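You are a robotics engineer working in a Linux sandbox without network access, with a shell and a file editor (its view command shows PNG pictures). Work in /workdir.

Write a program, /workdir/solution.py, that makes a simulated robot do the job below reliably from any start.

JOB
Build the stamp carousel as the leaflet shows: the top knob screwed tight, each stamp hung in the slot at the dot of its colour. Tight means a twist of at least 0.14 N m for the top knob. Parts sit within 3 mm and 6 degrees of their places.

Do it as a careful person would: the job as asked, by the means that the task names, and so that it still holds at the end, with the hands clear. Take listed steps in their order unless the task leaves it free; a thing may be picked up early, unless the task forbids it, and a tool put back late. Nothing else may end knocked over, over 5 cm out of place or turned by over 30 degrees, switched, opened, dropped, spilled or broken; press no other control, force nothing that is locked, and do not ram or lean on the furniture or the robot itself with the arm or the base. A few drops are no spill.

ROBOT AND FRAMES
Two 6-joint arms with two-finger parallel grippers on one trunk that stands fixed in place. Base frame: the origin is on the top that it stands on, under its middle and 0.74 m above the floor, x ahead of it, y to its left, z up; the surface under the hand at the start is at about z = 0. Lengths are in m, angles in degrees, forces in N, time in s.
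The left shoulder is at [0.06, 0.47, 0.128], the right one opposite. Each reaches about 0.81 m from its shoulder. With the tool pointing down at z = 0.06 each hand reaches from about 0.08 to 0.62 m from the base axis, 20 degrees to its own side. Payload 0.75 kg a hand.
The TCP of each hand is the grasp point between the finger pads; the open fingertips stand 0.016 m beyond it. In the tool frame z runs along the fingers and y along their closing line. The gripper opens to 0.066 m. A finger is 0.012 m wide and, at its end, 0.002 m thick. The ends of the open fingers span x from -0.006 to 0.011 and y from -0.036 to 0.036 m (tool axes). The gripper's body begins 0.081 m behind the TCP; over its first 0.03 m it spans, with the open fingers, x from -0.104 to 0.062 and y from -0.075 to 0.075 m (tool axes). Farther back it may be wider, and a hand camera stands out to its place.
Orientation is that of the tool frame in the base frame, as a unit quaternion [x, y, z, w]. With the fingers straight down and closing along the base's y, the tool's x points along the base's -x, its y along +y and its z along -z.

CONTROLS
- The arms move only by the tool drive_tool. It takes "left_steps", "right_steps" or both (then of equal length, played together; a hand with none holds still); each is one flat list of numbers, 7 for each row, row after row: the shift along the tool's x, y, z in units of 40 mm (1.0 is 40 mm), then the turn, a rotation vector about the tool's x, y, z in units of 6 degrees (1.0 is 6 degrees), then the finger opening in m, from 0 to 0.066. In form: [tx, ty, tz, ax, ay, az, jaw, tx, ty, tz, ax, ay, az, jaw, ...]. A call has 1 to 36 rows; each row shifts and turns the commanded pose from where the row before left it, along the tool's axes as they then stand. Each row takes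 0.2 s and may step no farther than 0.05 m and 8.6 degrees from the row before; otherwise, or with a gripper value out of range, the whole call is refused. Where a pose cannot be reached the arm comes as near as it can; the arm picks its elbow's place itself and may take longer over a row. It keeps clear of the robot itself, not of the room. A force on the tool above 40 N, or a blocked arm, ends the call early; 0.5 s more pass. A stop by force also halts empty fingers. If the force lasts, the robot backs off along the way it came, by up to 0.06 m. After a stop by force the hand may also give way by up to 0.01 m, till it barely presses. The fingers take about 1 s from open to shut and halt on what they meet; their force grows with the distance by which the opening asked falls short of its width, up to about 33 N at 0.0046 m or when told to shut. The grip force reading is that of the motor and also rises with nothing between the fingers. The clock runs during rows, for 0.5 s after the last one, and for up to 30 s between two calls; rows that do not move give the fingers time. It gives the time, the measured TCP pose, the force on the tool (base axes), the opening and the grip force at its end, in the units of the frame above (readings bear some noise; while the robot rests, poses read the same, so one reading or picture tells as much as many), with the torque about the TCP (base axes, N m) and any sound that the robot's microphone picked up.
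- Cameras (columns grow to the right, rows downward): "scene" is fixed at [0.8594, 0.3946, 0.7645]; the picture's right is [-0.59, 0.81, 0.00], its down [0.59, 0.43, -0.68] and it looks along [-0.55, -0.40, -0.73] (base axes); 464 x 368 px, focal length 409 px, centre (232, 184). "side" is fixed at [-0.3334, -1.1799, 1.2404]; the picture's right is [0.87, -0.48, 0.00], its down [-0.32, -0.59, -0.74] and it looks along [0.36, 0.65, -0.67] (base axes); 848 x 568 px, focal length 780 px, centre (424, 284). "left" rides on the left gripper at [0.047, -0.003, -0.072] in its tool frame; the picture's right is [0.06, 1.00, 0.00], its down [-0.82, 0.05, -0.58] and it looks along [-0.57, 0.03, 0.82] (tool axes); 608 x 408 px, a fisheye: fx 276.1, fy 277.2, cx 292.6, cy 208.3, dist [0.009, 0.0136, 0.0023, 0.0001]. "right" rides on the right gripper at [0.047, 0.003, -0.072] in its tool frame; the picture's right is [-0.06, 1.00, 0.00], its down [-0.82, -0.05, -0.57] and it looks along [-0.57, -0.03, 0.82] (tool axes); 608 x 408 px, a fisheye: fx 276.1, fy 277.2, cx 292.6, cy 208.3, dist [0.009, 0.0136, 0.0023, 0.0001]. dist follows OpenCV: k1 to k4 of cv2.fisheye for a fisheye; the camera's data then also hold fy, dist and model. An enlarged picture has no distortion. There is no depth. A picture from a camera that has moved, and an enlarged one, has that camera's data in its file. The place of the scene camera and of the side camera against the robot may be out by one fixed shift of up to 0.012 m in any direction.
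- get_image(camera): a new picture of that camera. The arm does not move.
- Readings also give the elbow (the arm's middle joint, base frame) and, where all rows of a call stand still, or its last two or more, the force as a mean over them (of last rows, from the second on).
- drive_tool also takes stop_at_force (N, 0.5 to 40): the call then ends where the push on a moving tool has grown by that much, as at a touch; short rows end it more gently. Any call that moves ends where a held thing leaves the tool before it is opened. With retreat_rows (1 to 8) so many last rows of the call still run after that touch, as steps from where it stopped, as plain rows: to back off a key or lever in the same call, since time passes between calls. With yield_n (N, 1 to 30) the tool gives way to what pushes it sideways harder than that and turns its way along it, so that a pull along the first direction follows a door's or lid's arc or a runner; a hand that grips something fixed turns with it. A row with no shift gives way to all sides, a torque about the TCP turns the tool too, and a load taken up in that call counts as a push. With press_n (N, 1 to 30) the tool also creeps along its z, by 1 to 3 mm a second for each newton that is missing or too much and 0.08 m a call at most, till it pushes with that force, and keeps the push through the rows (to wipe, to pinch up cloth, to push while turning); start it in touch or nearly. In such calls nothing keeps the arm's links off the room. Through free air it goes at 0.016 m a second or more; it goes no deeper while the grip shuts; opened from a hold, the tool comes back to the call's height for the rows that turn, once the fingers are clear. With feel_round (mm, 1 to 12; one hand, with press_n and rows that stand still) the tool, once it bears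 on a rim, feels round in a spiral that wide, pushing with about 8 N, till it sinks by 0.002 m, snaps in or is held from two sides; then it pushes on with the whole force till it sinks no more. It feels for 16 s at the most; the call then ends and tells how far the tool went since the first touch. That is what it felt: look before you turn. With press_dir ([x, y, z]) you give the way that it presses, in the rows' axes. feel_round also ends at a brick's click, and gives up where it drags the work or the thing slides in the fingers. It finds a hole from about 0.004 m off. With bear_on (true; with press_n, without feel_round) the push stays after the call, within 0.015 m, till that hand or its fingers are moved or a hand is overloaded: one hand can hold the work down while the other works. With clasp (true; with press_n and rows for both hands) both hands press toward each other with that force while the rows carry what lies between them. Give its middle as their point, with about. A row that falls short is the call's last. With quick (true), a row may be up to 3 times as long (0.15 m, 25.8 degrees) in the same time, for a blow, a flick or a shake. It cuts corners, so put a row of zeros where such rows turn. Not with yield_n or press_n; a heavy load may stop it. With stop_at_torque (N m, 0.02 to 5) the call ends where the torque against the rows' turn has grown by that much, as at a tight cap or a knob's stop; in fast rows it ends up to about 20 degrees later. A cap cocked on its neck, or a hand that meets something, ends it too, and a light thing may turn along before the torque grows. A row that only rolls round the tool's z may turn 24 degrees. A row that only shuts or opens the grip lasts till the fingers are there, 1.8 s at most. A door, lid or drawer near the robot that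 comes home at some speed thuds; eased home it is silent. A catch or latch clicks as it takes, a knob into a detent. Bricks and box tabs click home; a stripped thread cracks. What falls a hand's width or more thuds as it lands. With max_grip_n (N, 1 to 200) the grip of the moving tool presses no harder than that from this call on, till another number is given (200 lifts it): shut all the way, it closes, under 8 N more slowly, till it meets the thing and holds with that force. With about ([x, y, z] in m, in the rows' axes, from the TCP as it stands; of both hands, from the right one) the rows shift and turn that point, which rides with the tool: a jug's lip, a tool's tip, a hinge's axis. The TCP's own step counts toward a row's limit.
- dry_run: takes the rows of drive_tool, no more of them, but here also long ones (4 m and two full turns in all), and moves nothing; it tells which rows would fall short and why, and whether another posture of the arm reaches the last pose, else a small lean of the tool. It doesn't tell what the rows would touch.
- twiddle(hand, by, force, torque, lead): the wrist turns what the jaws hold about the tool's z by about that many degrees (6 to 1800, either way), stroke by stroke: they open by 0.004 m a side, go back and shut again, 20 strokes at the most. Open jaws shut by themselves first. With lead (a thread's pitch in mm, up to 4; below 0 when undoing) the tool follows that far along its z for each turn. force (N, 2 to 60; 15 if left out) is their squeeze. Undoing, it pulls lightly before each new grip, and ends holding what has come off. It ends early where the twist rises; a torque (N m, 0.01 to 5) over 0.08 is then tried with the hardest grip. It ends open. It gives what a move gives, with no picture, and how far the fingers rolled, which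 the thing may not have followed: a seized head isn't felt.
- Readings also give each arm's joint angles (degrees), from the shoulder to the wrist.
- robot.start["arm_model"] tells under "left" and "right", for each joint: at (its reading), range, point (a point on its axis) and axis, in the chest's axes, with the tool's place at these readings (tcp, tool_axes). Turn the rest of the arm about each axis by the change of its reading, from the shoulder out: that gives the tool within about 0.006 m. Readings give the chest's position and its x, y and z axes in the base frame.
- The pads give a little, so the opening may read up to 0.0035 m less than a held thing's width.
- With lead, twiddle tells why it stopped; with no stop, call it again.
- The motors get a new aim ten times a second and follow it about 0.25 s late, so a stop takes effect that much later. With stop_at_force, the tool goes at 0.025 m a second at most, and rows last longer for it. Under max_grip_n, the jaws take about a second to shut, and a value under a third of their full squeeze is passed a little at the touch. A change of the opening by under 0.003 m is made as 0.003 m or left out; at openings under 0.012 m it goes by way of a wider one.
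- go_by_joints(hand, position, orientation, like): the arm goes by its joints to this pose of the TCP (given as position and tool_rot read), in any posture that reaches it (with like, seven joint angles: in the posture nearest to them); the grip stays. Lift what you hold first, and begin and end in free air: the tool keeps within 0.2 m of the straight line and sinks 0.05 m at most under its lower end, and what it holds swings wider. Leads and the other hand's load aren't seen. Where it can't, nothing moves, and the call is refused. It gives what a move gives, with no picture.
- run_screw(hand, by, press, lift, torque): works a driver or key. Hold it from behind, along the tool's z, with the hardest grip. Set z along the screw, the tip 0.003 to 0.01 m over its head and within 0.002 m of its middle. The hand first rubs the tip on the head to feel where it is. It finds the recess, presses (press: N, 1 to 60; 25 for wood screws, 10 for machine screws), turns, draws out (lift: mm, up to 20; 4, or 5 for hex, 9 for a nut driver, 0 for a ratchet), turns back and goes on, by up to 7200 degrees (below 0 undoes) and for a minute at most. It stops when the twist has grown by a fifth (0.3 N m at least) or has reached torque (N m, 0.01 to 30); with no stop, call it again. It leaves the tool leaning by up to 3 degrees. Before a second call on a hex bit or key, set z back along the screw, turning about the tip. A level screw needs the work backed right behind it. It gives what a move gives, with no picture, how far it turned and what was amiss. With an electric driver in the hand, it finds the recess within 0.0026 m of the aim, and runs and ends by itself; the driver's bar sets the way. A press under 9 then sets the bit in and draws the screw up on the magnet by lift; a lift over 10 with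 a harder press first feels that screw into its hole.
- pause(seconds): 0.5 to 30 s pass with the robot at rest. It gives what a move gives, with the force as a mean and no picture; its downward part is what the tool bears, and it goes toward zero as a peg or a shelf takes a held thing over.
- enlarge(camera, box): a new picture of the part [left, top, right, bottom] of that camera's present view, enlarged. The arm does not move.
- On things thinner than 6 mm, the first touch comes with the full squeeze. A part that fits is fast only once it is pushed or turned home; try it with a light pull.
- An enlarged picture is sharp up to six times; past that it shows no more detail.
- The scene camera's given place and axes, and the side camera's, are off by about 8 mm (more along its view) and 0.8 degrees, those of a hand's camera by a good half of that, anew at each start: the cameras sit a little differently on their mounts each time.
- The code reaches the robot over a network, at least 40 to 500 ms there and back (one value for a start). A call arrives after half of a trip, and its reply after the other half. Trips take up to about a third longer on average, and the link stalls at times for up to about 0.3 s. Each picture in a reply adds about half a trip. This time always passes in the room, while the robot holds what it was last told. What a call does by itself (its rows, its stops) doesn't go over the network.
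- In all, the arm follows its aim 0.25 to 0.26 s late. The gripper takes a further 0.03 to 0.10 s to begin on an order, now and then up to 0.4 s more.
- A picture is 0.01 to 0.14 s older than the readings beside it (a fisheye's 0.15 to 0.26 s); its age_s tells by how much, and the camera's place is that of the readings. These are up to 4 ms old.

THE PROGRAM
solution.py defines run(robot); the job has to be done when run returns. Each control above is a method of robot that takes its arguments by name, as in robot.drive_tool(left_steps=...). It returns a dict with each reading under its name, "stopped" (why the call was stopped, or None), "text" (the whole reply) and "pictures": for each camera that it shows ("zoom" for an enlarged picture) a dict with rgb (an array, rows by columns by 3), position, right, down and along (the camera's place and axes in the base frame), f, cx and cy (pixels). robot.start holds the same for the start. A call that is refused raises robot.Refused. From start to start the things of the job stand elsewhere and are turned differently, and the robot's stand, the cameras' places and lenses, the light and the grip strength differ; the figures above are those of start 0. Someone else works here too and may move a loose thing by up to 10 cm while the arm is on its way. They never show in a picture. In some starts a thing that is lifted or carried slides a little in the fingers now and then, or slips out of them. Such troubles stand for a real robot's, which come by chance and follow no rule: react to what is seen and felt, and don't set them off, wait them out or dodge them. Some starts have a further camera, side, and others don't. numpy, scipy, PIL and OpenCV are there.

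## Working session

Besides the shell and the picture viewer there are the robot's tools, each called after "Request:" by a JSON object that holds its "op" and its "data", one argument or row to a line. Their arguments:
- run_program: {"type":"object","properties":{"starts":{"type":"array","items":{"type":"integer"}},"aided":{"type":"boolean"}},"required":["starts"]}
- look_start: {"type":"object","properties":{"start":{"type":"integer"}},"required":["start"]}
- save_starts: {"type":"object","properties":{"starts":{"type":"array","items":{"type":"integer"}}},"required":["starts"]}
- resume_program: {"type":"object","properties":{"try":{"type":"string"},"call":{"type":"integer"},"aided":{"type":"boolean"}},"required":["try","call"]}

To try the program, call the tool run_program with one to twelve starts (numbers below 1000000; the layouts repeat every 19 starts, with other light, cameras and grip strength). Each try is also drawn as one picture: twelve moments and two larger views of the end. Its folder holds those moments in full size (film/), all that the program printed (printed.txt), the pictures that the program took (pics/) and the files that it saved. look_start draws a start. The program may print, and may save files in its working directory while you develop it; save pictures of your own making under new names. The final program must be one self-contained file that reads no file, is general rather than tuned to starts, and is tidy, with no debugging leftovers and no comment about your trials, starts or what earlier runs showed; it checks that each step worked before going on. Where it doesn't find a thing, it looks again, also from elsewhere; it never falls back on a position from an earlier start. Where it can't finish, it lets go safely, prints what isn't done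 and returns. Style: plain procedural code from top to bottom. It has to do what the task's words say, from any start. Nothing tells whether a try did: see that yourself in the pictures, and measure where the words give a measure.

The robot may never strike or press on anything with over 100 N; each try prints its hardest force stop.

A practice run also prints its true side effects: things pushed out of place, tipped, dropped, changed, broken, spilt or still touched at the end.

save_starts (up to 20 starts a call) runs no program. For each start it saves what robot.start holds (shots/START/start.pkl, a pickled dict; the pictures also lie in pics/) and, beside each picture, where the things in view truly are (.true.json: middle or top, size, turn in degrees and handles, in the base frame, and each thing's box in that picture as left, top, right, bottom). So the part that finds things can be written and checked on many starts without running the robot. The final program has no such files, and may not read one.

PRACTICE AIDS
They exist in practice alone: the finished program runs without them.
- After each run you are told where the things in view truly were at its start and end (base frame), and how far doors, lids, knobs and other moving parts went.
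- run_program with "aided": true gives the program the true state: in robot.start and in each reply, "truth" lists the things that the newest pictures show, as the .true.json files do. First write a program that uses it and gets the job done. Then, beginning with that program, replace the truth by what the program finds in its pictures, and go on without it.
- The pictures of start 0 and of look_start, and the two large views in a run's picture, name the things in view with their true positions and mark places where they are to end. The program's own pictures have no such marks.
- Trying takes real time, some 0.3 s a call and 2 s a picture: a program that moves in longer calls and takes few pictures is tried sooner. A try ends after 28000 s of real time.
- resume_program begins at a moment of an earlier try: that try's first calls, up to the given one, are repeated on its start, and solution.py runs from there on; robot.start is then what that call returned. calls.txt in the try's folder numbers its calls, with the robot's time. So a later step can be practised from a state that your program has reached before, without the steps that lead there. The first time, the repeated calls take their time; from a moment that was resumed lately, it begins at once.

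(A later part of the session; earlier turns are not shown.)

```bash
cd /workdir && ls && wc -l src/*.py
```

```text
dev
kin.py
mk.py
mont.py
pics
probe
runs
shots
solution.py
src
start0
t0.py
t0.txt
t1.py
t10.py
t11.py
t12.py
t2.py
t20.py
t21.py
t22.py
t23.py
t24.py
t25.py
t26.py
t27.py
t28.py
t3.py
t30.py
t31.py
t32.py
t33.py
t34.py
t35.py
t36.py
t37.py
t38.py
t4.py
t40.py
t41.py
t42.py
t43.py
t44.py
t45.py
t46.py
t5.py
t50.py
t51.py
t52.py
t53.py
t54.py
t55.py
t56.py
t57.py
t58.py
t59.py
t6.py
t60.py
t61.py
t62.py
t63.py
t64.py
t7.py
t8.py
t9.py
worlds.pkl
   60 src/a_base.py
  174 src/b_arm.py
  167 src/c_shapes.py
  228 src/d_vision.py
  246 src/e_find.py
  113 src/f_calib.py
  172 src/g_room.py
   96 src/h_survey.py
  125 src/i_carousel.py
  189 src/j_plan.py
  143 src/k_handle.py
  291 src/l_steps.py
  111 src/m_run.py
 2115 total
```

```bash
cd /workdir && cat src/a_base.py src/b_arm.py
```

```text
"""Builds the stamp carousel. Lengths are in m, angles in rad, poses are 4 x 4 matrices."""
from itertools import product

import cv2
import numpy as np
from scipy.optimize import linear_sum_assignment
from scipy.spatial.transform import Rotation

MM, DEG = 1e-3, np.pi / 180
EX, EY, EZ = np.eye(3)
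SIDE = {'left': 1.0, 'right': -1.0}


class Trouble(Exception):
    """A step did not work."""


# ---------------------------------------------------------------- poses

def unit(v):
    return v / (np.linalg.norm(v, axis=-1, keepdims=True) + 1e-12)


def pose(position=(0, 0, 0), rotation=np.eye(3)):
    result = np.eye(4)
    result[:3, :3], result[:3, 3] = rotation, position
    return result


def turn(rotvec):
    return pose(rotation=cv2.Rodrigues(np.asarray(rotvec, float))[0])


def inverse(frame):
    return pose(-frame[:3, 3] @ frame[:3, :3], frame[:3, :3].T)


def apply(frame, points):
    return points @ frame[:3, :3].T + frame[:3, 3]


def nudge(frame, step):
    """The frame shifted by step[:3] and turned about its origin by step[3:], in the outer axes."""
    return pose(frame[:3, 3] + step[:3], turn(step[3:])[:3, :3] @ frame[:3, :3])


def difference(start, end):
    """The step that nudges start to end."""
    rotation = end[:3, :3] @ start[:3, :3].T
    axis = (rotation[(2, 0, 1), (1, 2, 0)] - rotation[(1, 2, 0), (2, 0, 1)]) / 2
    sine, cosine = np.linalg.norm(axis), (np.trace(rotation) - 1) / 2
    rotvec = axis * np.arctan2(sine, cosine) / (sine + 1e-15) if cosine > 0 else cv2.Rodrigues(rotation)[0].ravel()
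    return np.concatenate([end[:3, 3] - start[:3, 3], rotvec])


def pointing_down(position, yaw, pitch=0.0):
    """A tool pose with the fingers down and the camera facing along yaw; pitch makes it look steeper."""
    return pose(position) @ turn(EZ * yaw) @ turn(EY * (np.pi + pitch))


# ---------------------------------------------------------------- arms

UPPER_ARM, FOREARM, WRIST_TO_TCP = np.array([0.0595, 0.0, 0.3]), 0.3, 0.1998
JOINT_LOW = np.array([-170, -98, 10, -110, 10, -170]) * DEG
JOINT_HIGH = np.array([170, 66, 168, 110, 122, 170]) * DEG
FRICTION_LAG = np.array([0.12, 0.6, 0.35, 0.17, 0.28, 0.08]) * DEG
OPEN = 0.066
ARMS = {}


def shoulder(hand):
    return np.array([0.06, 0.47 * SIDE[hand], 0.128])


def other_hand(hand):
    return 'left' if hand == 'right' else 'right'


def links(hand, q):
    """Frames of the upper arm, the forearm and the tool of an ideal arm."""
    s = SIDE[hand]
    upper = pose(shoulder(hand)) @ turn(-s * q[0] * EZ) @ turn(q[1] * EY)
    fore = upper @ pose(UPPER_ARM) @ turn((q[2] - np.pi / 2) * EY)
    wrist = fore @ pose(FOREARM * EX) @ turn(-s * q[3] * EX) @ turn(q[4] * EY) @ turn(-s * q[5] * EX)
    return upper, fore, wrist @ pose(WRIST_TO_TCP * EX) @ turn(np.pi / 2 * EY)


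def ideal_joints(hand, tool):
    """Joint angles of an ideal arm for a tool pose, or None if it is too far away."""
    s = SIDE[hand]
    x, y, z = tool[:3, 3] - WRIST_TO_TCP * tool[:3, 2] - shoulder(hand)
    reach, upper = np.sqrt(x * x + y * y + z * z), np.linalg.norm(UPPER_ARM)
    if not 0.05 < reach < upper + FOREARM:
        return None
    at_shoulder = np.arccos((upper ** 2 + reach ** 2 - FOREARM ** 2) / (2 * upper * reach))
    at_elbow = np.arccos((upper ** 2 + FOREARM ** 2 - reach ** 2) / (2 * upper * FOREARM))
    crook, heading = np.arctan2(UPPER_ARM[0], UPPER_ARM[2]), np.arctan2(y, x)
    lift = np.arctan2(np.hypot(x, y), z) - at_shoulder - crook
    bend = np.pi - at_elbow + crook
    m = (turn((np.pi / 2 - lift - bend) * EY) @ turn(-heading * EZ) @ tool @ turn(-np.pi / 2 * EY))
    return np.array([-s * heading, lift, bend, -s * np.arctan2(m[1, 0], -m[2, 0]),
                     np.arccos(np.clip(m[0, 0], -1, 1)), -s * np.arctan2(m[0, 1], m[0, 2])])


def stand(errors):
    return nudge(np.eye(4), errors[6:12])


def true_tool(hand, q, errors=None):
    """Where the tool is at these readings; errors are six joint offsets and the stand's misplacement."""
    errors = ARMS[hand]['errors'] if errors is None else errors
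    return stand(errors) @ links(hand, q + errors[:6])[2]


def joints_for(hand, tool):
    """The readings at which the tool truly has this pose, or None if it is out of reach."""
    errors = ARMS[hand]['errors']
    q = ideal_joints(hand, inverse(stand(errors)) @ tool)
    if q is None or np.any(q - errors[:6] < JOINT_LOW) or np.any(q - errors[:6] > JOINT_HIGH):
        return None
    return q - errors[:6]


def tool_now(hand):
    return true_tool(hand, ARMS[hand]['q'])


def read_tool(reply, hand):
    return pose(reply[hand + '_position'], Rotation.from_quat(reply[hand + '_tool_rot']).as_matrix())


def take_readings(reply, hand):
    """Notes the opening and the joint angles, which are read both directly and by way of the tool's pose."""
    coarse = np.delete(reply[hand + '_joint angles'], 2) * DEG
    fine = ideal_joints(hand, read_tool(reply, hand))
    agree = fine is not None and np.abs(fine - coarse).max() < 0.4 * DEG
    ARMS[hand].update(q=0.35 * fine + 0.65 * coarse if agree else coarse, width=reply[hand + '_gripper_width'])


def send(robot, hand, aims, **options):
    """Drives the commanded pose through the aims, a row each."""
    arm, rows = ARMS[hand], []
    for aim in aims:
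        step = difference(np.eye(4), inverse(arm['aim']) @ aim)
        parts = int(max(np.linalg.norm(step[:3]) / 0.045, np.linalg.norm(step[3:]) / (8 * DEG))) + 1
        for k in range(1, parts + 1):
            row = difference(np.eye(4), inverse(nudge(np.eye(4), step * (k - 1) / parts))
                             @ nudge(np.eye(4), step * k / parts))
            rows.append([*(row[:3] / 0.04), *(row[3:] / (6 * DEG)), arm['jaw']])
        arm['aim'] = aim
    for first in range(0, len(rows), 36):
        reply = robot.drive_tool(**{hand + '_steps': np.ravel(rows[first:first + 36]).tolist()}, **options)
        take_readings(reply, hand)
        if reply['stopped']:
            break
    return reply


def sag(hand, q):
    """How far the joints give way to gravity."""
    reach = np.linalg.norm((apply(links(hand, q)[2], -0.15 * EZ) - shoulder(hand))[:2])
    return ARMS[hand]['bias'] + np.array([0, 2.05 * reach, 0.45, 0, 0, 0]) * DEG


def follow(robot, hand, path, learn=True, **options):
    """Runs through joint angles, leading each joint by its sag and its friction."""
    arm, aims = ARMS[hand], []
    before = arm['q']
    for q in path:
        turning = np.abs(q - before) > 0.03 * DEG
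        arm['order'] = np.where(turning, q - sag(hand, q) + np.sign(q - before) * FRICTION_LAG, arm['order'])
        before = np.where(turning, q, before)
        aims.append(links(hand, arm['order'])[2])
    reply = send(robot, hand, aims + aims[-1:], **options)
    if learn and not reply['stopped']:
        arm['bias'] = arm['bias'] + 0.4 * (arm['q'] - path[-1])
    return reply


def eased(count):
    """Fractions of a way that start and end gently."""
    return (1 - np.cos(np.pi * np.arange(1, count + 1) / count)) / 2


def row_count(start, end, stride):
    step = difference(start, end)
    return 2 + int(1.5 * max(np.linalg.norm(step[:3]) / stride, np.linalg.norm(step[3:]) / (8 * DEG)))


def straight_path(hand, start, end, stride=0.03):
    """Joint angles along a straight line between two tool poses, or None if part of it is out of reach."""
    step = difference(start, end)
    path = [joints_for(hand, nudge(start, step * f)) for f in eased(row_count(start, end, stride))]
    if any(q is None for q in path) or np.abs(np.diff(path, axis=0)).max() > 60 * DEG:
        return None
    return path


def swing_path(hand, q_start, q_end):
    count = max(row_count(true_tool(hand, q_start), true_tool(hand, q_end), 0.04),
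                int(np.abs(q_end - q_start).max() / (7 * DEG)))
    return [q_start + f * (q_end - q_start) for f in eased(count)]


def aim_is_lost(hand):
    """A call that stops early leaves the commanded pose at the measured one."""
    arm = ARMS[hand]
    arm.update(order=arm['q'], aim=links(hand, arm['q'])[2])


def synchronise(robot, hand):
    """Makes the commanded pose a known one, right where the arm is."""
    arm = ARMS[hand]
    arm['order'] = arm['q'] - sag(hand, arm['q'])
    arm['aim'] = links(hand, arm['order'])[2]
    take_readings(robot.go_by_joints(
        hand=hand, position=arm['aim'][:3, 3].tolist(),
        orientation=Rotation.from_matrix(arm['aim'][:3, :3]).as_quat().tolist(),
        like=np.insert(arm['order'] / DEG, 2, 0.0).tolist()), hand)


def set_up_arm(robot, hand):
    tool, picture = read_tool(robot.start, hand), robot.start['pictures'][hand]
    mount = inverse(tool) @ given_camera(picture)
    ARMS[hand] = dict(errors=np.zeros(12), bias=np.zeros(6), aim=tool, jaw=OPEN, load=None, way_out=None, busy=False,
                      lens=lens_of(picture), given_mount=mount, mount=mount)
    take_readings(robot.start, hand)


def given_camera(picture):
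    axes = np.column_stack([picture['right'], picture['down'], picture['along']])
    return pose(picture['position'], Rotation.from_matrix(axes).as_matrix())
```

```bash
cd /workdir && cat src/c_shapes.py src/d_vision.py
```

```text
# ---------------------------------------------------------------- the things and their shapes

STACK = ('column', 'bearing', 'plate', 'collar', 'dish', 'knob')
STAMPS = ('brown', 'white', 'purple', 'blue', 'green', 'yellow', 'orange', 'red')
BOARDS = {'parts board': (0.1, 0.125), 'stamp board': (0.09, 0.15)}
BOARD_TOP, ROD_TIP, THREAD_END, PLATE_THICKNESS, DOT_CIRCLE = 0.008, 0.1667, 0.1525, 0.006, 0.04
LEAFLET_DEPTH, LEAFLET_LEAN, LEAFLET_WIDTH, LEAFLET_HEIGHT = 0.193, 0.142, 0.42, 0.265

# Half sections (radius, height) in mm, counter-clockwise. A thing's z runs up its axis from its underside.
SECTIONS = {name: np.array(points) * MM for name, points in {
    'foot': [(0, 2.5), (60, 2.5), (60, 10.5), (58.5, 12), (14, 18), (3.9, 18), (3.9, 165.7), (3, 166.7), (0, 166.7)],
    'tip': [(0, 153), (3.9, 153), (3.9, 165.7), (3, 166.7), (0, 166.7)],
    'column': [(4.5, 0), (11, 0), (11, 60), (4.5, 60)],
    'bearing': [(4.5, 0), (16, 0), (16, 10), (4.5, 10)],
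    'plate': [(4.5, 6), (13, 6), (13, 24), (4.5, 24)],
    'collar': [(4.5, 0), (10, 0), (10, 20), (4.5, 20)],
    'dish': [(4.5, 0), (27, 0), (27, 16), (24, 16), (24, 3), (8, 3), (8, 20), (4.5, 20)],
    'knob': [(0, 14), (4.3, 14), (4.3, 0), (9, 0), (9, 6.2), (15.1, 6.2), (15.1, 16.1), (13, 20.2),
             (7, 21.5), (0, 22)],
    'stamp': [(0, 0), (13.5, 0), (13.5, 3), (15, 3), (15, 14), (14.4, 15.4), (13, 16), (4.5, 16), (4.5, 44), (10, 44),
              (12, 46), (12, 60.4), (11.5, 62.2), (10.2, 63.5), (8.4, 64), (0, 64)]}.items()}
SECTIONS['head'] = np.vstack([(0, 0.044), SECTIONS['stamp'][9:]])
PLATE_TOOTH = np.array([(56, 0), (56, 5.7), (75, 5.7), (79.4, 9.7), (73.9, 30.6)]) * MM
FINGER_CORNERS = np.array([(8.67, 1.66, 16), (8.8, 0, 16), (-1.13, -0.18, 16), (-12.57, 3.02, -15),
                           (14.57, 15.96, -15)]) * MM

# Colours as multiples of the table's, with how far their brightness varies, and a circle (mm) inside the paint.
PAINTS = {'brown': ((0.65, 0.45, 0.35), 0.2), 'white': ((1.3, 1.27, 1.28), 0.15), 'purple': ((0.64, 0.44, 0.8), 0.2),
          'blue': ((0.41, 0.55, 0.96), 0.2), 'green': ((0.41, 0.71, 0.48), 0.2), 'yellow': ((1.25, 1.05, 0.36), 0.17),
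          'orange': ((1.2, 0.66, 0.33), 0.17), 'red': ((0.92, 0.36, 0.31), 0.2), 'foot': ((0.42, 0.47, 0.45), 0.25),
          'column': ((0.9, 0.88, 0.88), 0.6), 'bearing': ((0.92, 0.7, 0.24), 0.4), 'plate': ((0.42, 0.43, 0.46), 0.25),
          'collar': ((0.42, 0.73, 0.8), 0.3), 'dish': ((0.38, 0.39, 0.42), 0.3), 'knob': ((0.36, 0.37, 0.39), 0.3)}
PATCHES = {'stamp': (9.5, 53), 'foot': (40, 14), 'column': (7.7, 50), 'bearing': (11, 7), 'plate': (25, 6),
           'collar': (7.3, 13), 'dish': (17, 5), 'knob': (11, 13)}


def kind(name):
    return 'stamp' if name in STAMPS else name


def ring(radius, height, count, middle=(0.0, 0.0)):
    """Points and tangents of a level circle."""
    angle = np.arange(count) * 2 * np.pi / count
    out = np.column_stack([np.cos(angle), np.sin(angle), 0 * angle])
    return out * radius + [*middle, height], np.cross(EZ, out)


def line(start, end, spacing):
    """Points and tangents of a straight edge."""
    start, end = np.asarray(start, float), np.asarray(end, float)
    count = int(np.linalg.norm(end - start) / spacing) + 1
    points = start + np.outer((np.arange(count) + 0.5) / count, end - start)
    return points, np.tile(unit(end - start), (count, 1))


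def joined(edges):
    return tuple(np.concatenate(part) for part in zip(*edges))


def within(section, points):
    radius, height = np.hypot(points[..., 0], points[..., 1]), points[..., 2]
    inside = np.zeros(radius.shape, bool)
    for (r0, z0), (r1, z1) in zip(section, np.roll(section, -1, 0)):
        if z0 != z1:
            inside ^= ((z0 > height) != (z1 > height)) & (radius < r0 + (height - z0) * (r1 - r0) / (z1 - z0))
    return inside


def unhidden(section, edges, eye):
    points, tangents = edges
    steps = np.geomspace(0.0015, np.hypot(2 * section[:, 0].max(), section[:, 1].max()), 20)
    seen = ~within(section, points[:, None] + unit(eye - points)[:, None] * steps[:, None]).any(1)
    return points[seen], tangents[seen]


def turned_edges(section, eye, spacing):
    """Silhouette and sharp rims of a turned solid."""
    sides = np.roll(section, -1, 0) - section
    normals = unit(sides[:, ::-1] * [1, -1])
    away, heading = np.hypot(eye[0], eye[1]) + 1e-9, np.arctan2(eye[1], eye[0])
    edges = []
    for i, (radius, height) in enumerate(section):
        if radius > 0:
            points, tangents = ring(radius, height, max(16, int(2 * np.pi * radius / spacing)))
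            sight = np.column_stack([points[:, :2] @ eye[:2] / radius - radius, eye[2] - points[:, 2]])
            before, after = sight @ normals[i - 1] > 0, sight @ normals[i] > 0
            convex, sharp = sides[i] @ normals[i - 1] < 0, normals[i - 1] @ normals[i] < 0.68
            keep = (before != after) & convex | before & after & sharp
            edges.append((points[keep], tangents[keep]))
        if normals[i, 0] > 1e-6:
            cosine = (radius - normals[i, 1] * (eye[2] - height) / normals[i, 0]) / away
            for angle in heading + np.arccos(cosine) * np.array([1, -1]) if abs(cosine) < 1 else ():
                ends = [(r * np.cos(angle), r * np.sin(angle), z) for r, z in (section[i], section[i] + sides[i])]
                edges.append(line(*ends, spacing))
    return joined(edges)


def middle(name, frame):
    return apply(frame, EZ * SECTIONS[kind(name)][:, 1].max() / 2)


def flipped(name, frame):
    return frame @ pose(EZ * SECTIONS[kind(name)][:, 1].max()) @ turn(EX * np.pi)


def is_lying(frame):
    return bool(abs(frame[2, 2]) < 0.5)


def patch(name):
    return ring(*np.array(PATCHES[kind(name)]) * MM, 16)[0]


def dot_middles():
    return ring(DOT_CIRCLE, PLATE_THICKNESS, 8)[0]


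def plate_edges(eye, spacing):
    """The slotted rim and the dots; a slot and its dot lie along the plate's x."""
    half = np.column_stack([PLATE_TOOTH, np.zeros(len(PLATE_TOOTH))])
    tooth = np.vstack([half[:0:-1] * [1, -1, 1], half[1:-1]])
    corners = np.vstack([apply(turn(EZ * k * 45 * DEG), tooth) for k in range(8)])
    edges = [ring(0.0075, PLATE_THICKNESS, max(12, int(0.047 / spacing)), dot[:2]) for dot in dot_middles()]
    for start, end in zip(corners, np.roll(corners, -1, 0)):
        far_side = np.cross(end - start, EZ) @ (eye - start) * np.sign(eye[2]) < 0
        lift = EZ * PLATE_THICKNESS * (far_side == (eye[2] > 0))
        edges.append(line(start + lift, end + lift, spacing))
    return joined(edges)


def outline(name, eye, spacing):
    """Points and tangents, in the thing's frame, of the edges that show from the eye."""
    if name in BOARDS:
        corners = np.array([(1, 1, 1), (-1, 1, 1), (-1, -1, 1), (1, -1, 1)]) * [*BOARDS[name], BOARD_TOP - MM]
        return joined([line(a, b, 2 * spacing) for a, b in zip(corners, np.roll(corners, 1, 0))])
    if name == 'leaflet':
        return leaflet_edges(3 * spacing)
    section = SECTIONS[kind(name)]
    edges = [turned_edges(section, eye, spacing)]
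    if name == 'plate':
        edges.append(plate_edges(eye, 1.5 * spacing))
    if name == 'knob':
        edges.append(ring(*section[6], max(16, int(0.094 / spacing))))
    return unhidden(section, joined(edges), eye)


def on_leaflet(across, up):
    """The point of the printed face at these fractions of its width and height; it faces along -x."""
    return np.array([up * LEAFLET_LEAN - LEAFLET_DEPTH / 2, (0.5 - across) * LEAFLET_WIDTH, up * LEAFLET_HEIGHT])


def leaflet_edges(spacing):
    """The sheet's border and the rules between its panels."""
    rules = [((0, up), (1, up)) for up in (0, 0.335, 0.633, 1)] + [((across, 0), (across, 1)) for across in (0, 0.26, 1)]
    rules += [((across, 0.335), (across, 0.92)) for across in (0.5, 0.74)]
    return joined([line(on_leaflet(*start), on_leaflet(*end), spacing) for start, end in rules])


def finger_edges(width):
    """Edges of both fingers that stand against the background, in the tool's frame."""
    outer, inner, back, back_up, outer_up = FINGER_CORNERS + EY * width / 2
    points, tangents = joined([line(0.8 * inner + 0.2 * back, 0.2 * inner + 0.8 * back, 0.5 * MM),
                               line(0.95 * back + 0.05 * back_up, back_up, 1.3 * MM),
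                               line(0.95 * outer + 0.05 * outer_up, outer_up, 1.3 * MM)])
    return joined([(points, tangents), (points * [1, -1, 1], tangents * [1, -1, 1])])


# ---------------------------------------------------------------- pictures

def project(view, points, camera=None):
    """Pixel positions of points."""
    local = apply(inverse(view['camera'] if camera is None else camera), points)
    if view['bend'] is None:
        flat = local[..., :2] / np.maximum(local[..., 2:], 1e-3)
    else:
        off_axis = np.hypot(local[..., :1], local[..., 1:2]) + 1e-12
        angle = np.arctan2(off_axis, local[..., 2:])
        flat = local[..., :2] / off_axis * angle * np.polyval(view['bend'], angle * angle)
    return flat * view['focal'] + view['centre']


def sample(image, pixels):
    """Interpolated values; zero outside the picture."""
    if pixels.size == 0:
        return np.zeros(pixels.shape[:-1] + image.shape[2:], np.float32)
    spots = np.clip(pixels, -9999, 9999).astype(np.float32).reshape(-1, pixels.shape[-2], 2)
    return cv2.remap(image, spots, None, cv2.INTER_LINEAR).reshape(pixels.shape[:-1] + image.shape[2:])


def clear_of_fingers(view):
    """One where the picture shows the room, zero where it shows the fingers or ends."""
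    mask = np.zeros(view['rgb'].shape[:2], np.uint8)
    mask[3:-3, 3:-3] = 1
    outer, inner, back, back_up, outer_up = FINGER_CORNERS
    corners = np.array([outer + [0.001, 0.001, 0.001], inner + [0.001, -0.001, 0.001], back + [-0.001, -0.001, 0.001],
                        back_up - EY * MM, (-0.025, 0.005, -0.05), (-0.02, 0.008, -0.085), (0.02, 0.05, -0.085),
                        (0.018, 0.033, -0.055), (0.017, 0.02, -0.03), outer_up + EX * MM]) + EY * view['width'] / 2
    border = joined([line(a, b, 0.004) for a, b in zip(corners, np.roll(corners, -1, 0))])[0]
    for side in (1, -1):
        pixels = project(view, border * [1, side, 1], ARMS[view['hand']]['mount'])
        cv2.fillPoly(mask, [np.clip(pixels, -9999, 9999).round().astype(np.int32)], 0)
    return cv2.erode(mask, np.ones((5, 5), np.uint8)).astype(np.float32)


def without(view, names):
    """The view with these things blanked out as well."""
    clear = view['clear'].copy()
    for name in names:
        for radius, bottom, top in HULLS[kind(name)]:
            rims = np.vstack([ring(radius + MM, height, 32)[0] for height in (bottom - MM, top + MM)])
            pixels = np.clip(project(view, apply(frame_of(name), rims)), -9999, 9999)
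            cv2.fillConvexPoly(clear, cv2.convexHull(pixels.round().astype(np.int32)), 0)
    return dict(view, clear=clear)


def place_camera(view):
    view['camera'] = true_tool(view['hand'], view['q']) @ ARMS[view['hand']]['mount']
    view['clear'] = clear_of_fingers(view)


def lens_of(picture):
    return dict(size=np.array(picture['rgb'].shape[1::-1]), focal=np.array([picture['f'], picture.get('fy', picture['f'])]),
                centre=np.array([picture['cx'], picture['cy']]) - 0.5,
                bend=np.r_[picture['dist'][::-1], 1.0] if picture.get('model') == 'fisheye' else None)


def make_view(hand, picture):
    arm = ARMS[hand]
    q = ideal_joints(hand, given_camera(picture) @ inverse(arm['given_mount']))
    rgb = picture['rgb'].astype(np.float32)
    if q is not None and np.abs(q - arm['q']).max() < DEG:
        arm['q'] = q
    view = dict(hand=hand, q=arm['q'], width=arm['width'], rgb=rgb,
                lab=cv2.cvtColor(rgb / 255, cv2.COLOR_RGB2Lab) * np.float32([1, 1.5, 1.5]), **lens_of(picture))
    view['grain'] = grain(view['lab'], *((1.6, 0.5) if view['bend'] is None else (1.0, 0.8)))
    place_camera(view)
    return view


def look(robot, hand):
    return make_view(hand, robot.get_image(camera=hand)['pictures'][hand])


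def look_closely(robot, hand, point, radius):
    """An enlarged picture of what lies within the radius of a point."""
    lens, camera = ARMS[hand]['lens'], tool_now(hand) @ ARMS[hand]['mount']
    half = np.clip(lens['focal'][0] * radius / np.linalg.norm(point - camera[:3, 3]), 45, 150)
    centre = np.clip(project(lens, point, camera), half, lens['size'] - half)
    box = np.round(np.r_[centre - half, centre + half]).astype(int).tolist()
    return make_view(hand, robot.enlarge(camera=hand, box=box)['pictures']['zoom'])


def grain(lab, blur, faint):
    """Edge directions as doubled angles (cosine, sine), of length near one on any clear edge."""
    smooth = cv2.GaussianBlur(lab, (0, 0), blur)
    gx, gy = cv2.Sobel(smooth, -1, 1, 0) / 8, cv2.Sobel(smooth, -1, 0, 1) / 8
    xx, yy, xy = (gx * gx).sum(2), (gy * gy).sum(2), (gx * gy).sum(2)
    return np.dstack([xx - yy, 2 * xy]) / (xx + yy + faint ** 2)[..., None]


def doubled(directions):
    x, y = directions[..., 0], directions[..., 1]
    return np.stack([x * x - y * y, 2 * x * y], -1)


def learn_table_colour(hand, views):
    spots = np.array([(x, y, 0) for x in np.arange(0.08, 0.22, 0.01) for y in np.arange(-0.12, 0.12, 0.01)])
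    colours = []
    for view in views:
        pixels = project(view, spots)
        colours.append(sample(view['rgb'], pixels)[sample(view['clear'], pixels) > 0.9])
    ARMS[hand]['table colour'] = np.median(np.concatenate(colours), axis=0)


def tints(view, pixels):
    """Logarithms of the colours, taken against the table's."""
    return np.log(sample(view['rgb'], pixels) / ARMS[view['hand']]['table colour'] + np.float32(0.05))


def paint_miss(name, tint):
    """Squared distance of tints from a paint; shade and gloss count less than hue."""
    colour, shade = PAINTS[name]
    paint = np.log(np.array(colour) + 0.05)
    hue = unit(paint - paint.mean())
    strength = hue @ paint
    scales = np.array([np.full(3, 1 / 3) / shade, hue / (0.05 + 0.22 * strength),
                       np.cross(hue, unit(np.ones(3))) / (0.05 + 0.04 * strength)])
    return (((tint - paint) @ scales.T) ** 2).sum(-1)


def paint_match(name, tint):
    return 1 / (1 + (paint_miss(name, tint) / 9) ** 2)


# ---------------------------------------------------------------- fitting shapes to edges

def shown_edges(view, name, frame):
    """The visible edge points of a thing: (own frame, pixels, normals in the picture, share in view)."""
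    eye = apply(inverse(frame), view['camera'][:3, 3])
    if name == 'fingers':
        points, tangents = finger_edges(view['width'])
    else:
        points, tangents = outline(name, eye, max(0.7 * MM, 2 * np.linalg.norm(eye) / view['focal'][0]))
    pixels = project(view, apply(frame, points))
    along = unit(project(view, apply(frame, points + 1e-4 * tangents)) - pixels)
    seen = sample(np.ones_like(view['clear']) if name == 'fingers' else view['clear'], pixels) > 0.9
    return points[seen], pixels[seen], along[seen, ::-1] * [1, -1], seen.mean()


def match_edges(view, name, frame, reach):
    """For each visible edge point, the picture's best edge within reach (m) across it."""
    points, pixels, normals, _ = shown_edges(view, name, frame)
    if len(points) < 8:
        return None
    placed = apply(frame, points)
    rate = np.column_stack([((project(view, placed + 1e-5 * e) - pixels) * normals).sum(1) / 1e-5 for e in np.eye(3)])
    scale = np.linalg.norm(rate, axis=1)
    span = max(1.5, reach * np.median(scale))
    offsets = np.arange(-int(span) - 3, int(span) + 4.0)
    across = pixels[:, None] + normals[:, None] * offsets[:, None]
    along = normals[:, None, ::-1] * [1, -1]
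    colours = sum(sample(view['lab'], across + k * along) for k in (-1, 0, 1)) / 3
    slope = np.linalg.norm(colours[:, 2:] - colours[:, :-2], axis=2) / 2
    left, middle, right = slope[:, :-2], slope[:, 1:-1], slope[:, 2:]
    peak = (middle >= left) & (middle > right)
    if name != 'fingers':
        peak &= sample(view['clear'], across[:, 2:-2]) > 0.5
    merit = peak * np.sqrt(middle) * np.exp(-0.5 * (offsets[2:-2] / span) ** 2)
    best = np.arange(len(points)), merit.argmax(1)
    found = offsets[2:-2][best[1]] + (0.5 * (left - right) / np.minimum(left - 2 * middle + right, -1e-6))[best]
    return dict(view=view, name=name, points=points, pixels=pixels + normals * found[:, None], normals=normals,
                weight=np.minimum(middle[best] / 2.5, 1) * peak[best], gap=found / scale, scale=scale,
                slope=np.hstack([rate, np.cross(placed - frame[:3, 3], rate)]) / scale[:, None],
                blur=np.maximum(0.25 * span, 0.5) / scale)


def fit(name, guess, views, shift, tilt, reaches):
    """Fits a thing to the edges in the views. The guess may be off by shift (mm) and tilt (degrees) per axis."""
    spread = np.r_[np.broadcast_to(shift, 3) * MM, np.broadcast_to(tilt, 3) * DEG]
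    frame = guess
    for reach in reaches:
        matches = [m for m in (match_edges(view, name, frame, reach * MM) for view in views) if m]
        if not matches:
            return guess
        slope, gap, weight, blur = (np.concatenate([m[key] for m in matches])
                                    for key in ('slope', 'gap', 'weight', 'blur'))
        step, back = np.zeros(6), difference(frame, guess)
        for _ in range(5):
            trust = 0.1 * weight / (blur ** 2 + (gap - slope @ step) ** 2)
            step = np.linalg.solve(slope.T @ (slope * trust[:, None]) + np.diag(spread ** -2),
                                   slope.T @ (trust * gap) + back / spread ** 2)
        frame = nudge(frame, step)
    return frame


def edge_support(view, name, frame):
    """How well the picture's edges follow the thing's (0 to 1), and the share of it in view."""
    _, pixels, normals, share = shown_edges(view, name, frame)
    if len(pixels) < 8:
        return 0.0, 0.0
    return float((sample(view['grain'], pixels) * doubled(normals)).sum(1).mean()), share


def quality(name, frame, views, shape=None):
    """How well the views show this thing, or this part of its shape, in this pose, by edges and paint (0 to 1)."""
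    total = weights = 0.0
    for view in views:
        support, share = edge_support(view, shape or name, frame)
        if name in PAINTS and share > 0:
            pixels = project(view, apply(frame, patch(name)))
            seen = sample(view['clear'], pixels) > 0.9
            support *= 0.2 + 0.8 * np.percentile(paint_match(name, tints(view, pixels[seen])), 60) if seen.any() else 0.6
        total, weights = total + support * share, weights + share
    return total / max(weights, 0.4)


def evidence(name, frame, views):
    """How much edge this pose explains. Unlike quality, it favours the pose that accounts for more detail."""
    total = 0.0
    for view in views:
        _, pixels, normals, _ = shown_edges(view, name, frame)
        total += ((sample(view['grain'], pixels) * doubled(normals)).sum(1) - 0.2).sum()
    return total


def calibrate_mount(hand, views):
    """Finds where the camera sits on the hand from where it shows the fingers."""
    arm = ARMS[hand]
    views = [dict(view, camera=arm['given_mount']) for view in views]
    starts = [pose(np.array([x, y, z]) * MM) for x in (-6, 0, 6) for y in (-5, 0, 5) for z in (-8, 0, 8)]
    fits = [fit('fingers', start, views, 5, 0.3, (4, 3, 2, 1, 0.5)) for start in starts]
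    fingers = max(fits, key=lambda frame: sum(edge_support(view, 'fingers', frame)[0] for view in views))
    arm['mount'] = inverse(fit('fingers', fingers, views, 5, 0.3, (0.5, 0.5))) @ arm['given_mount']
```

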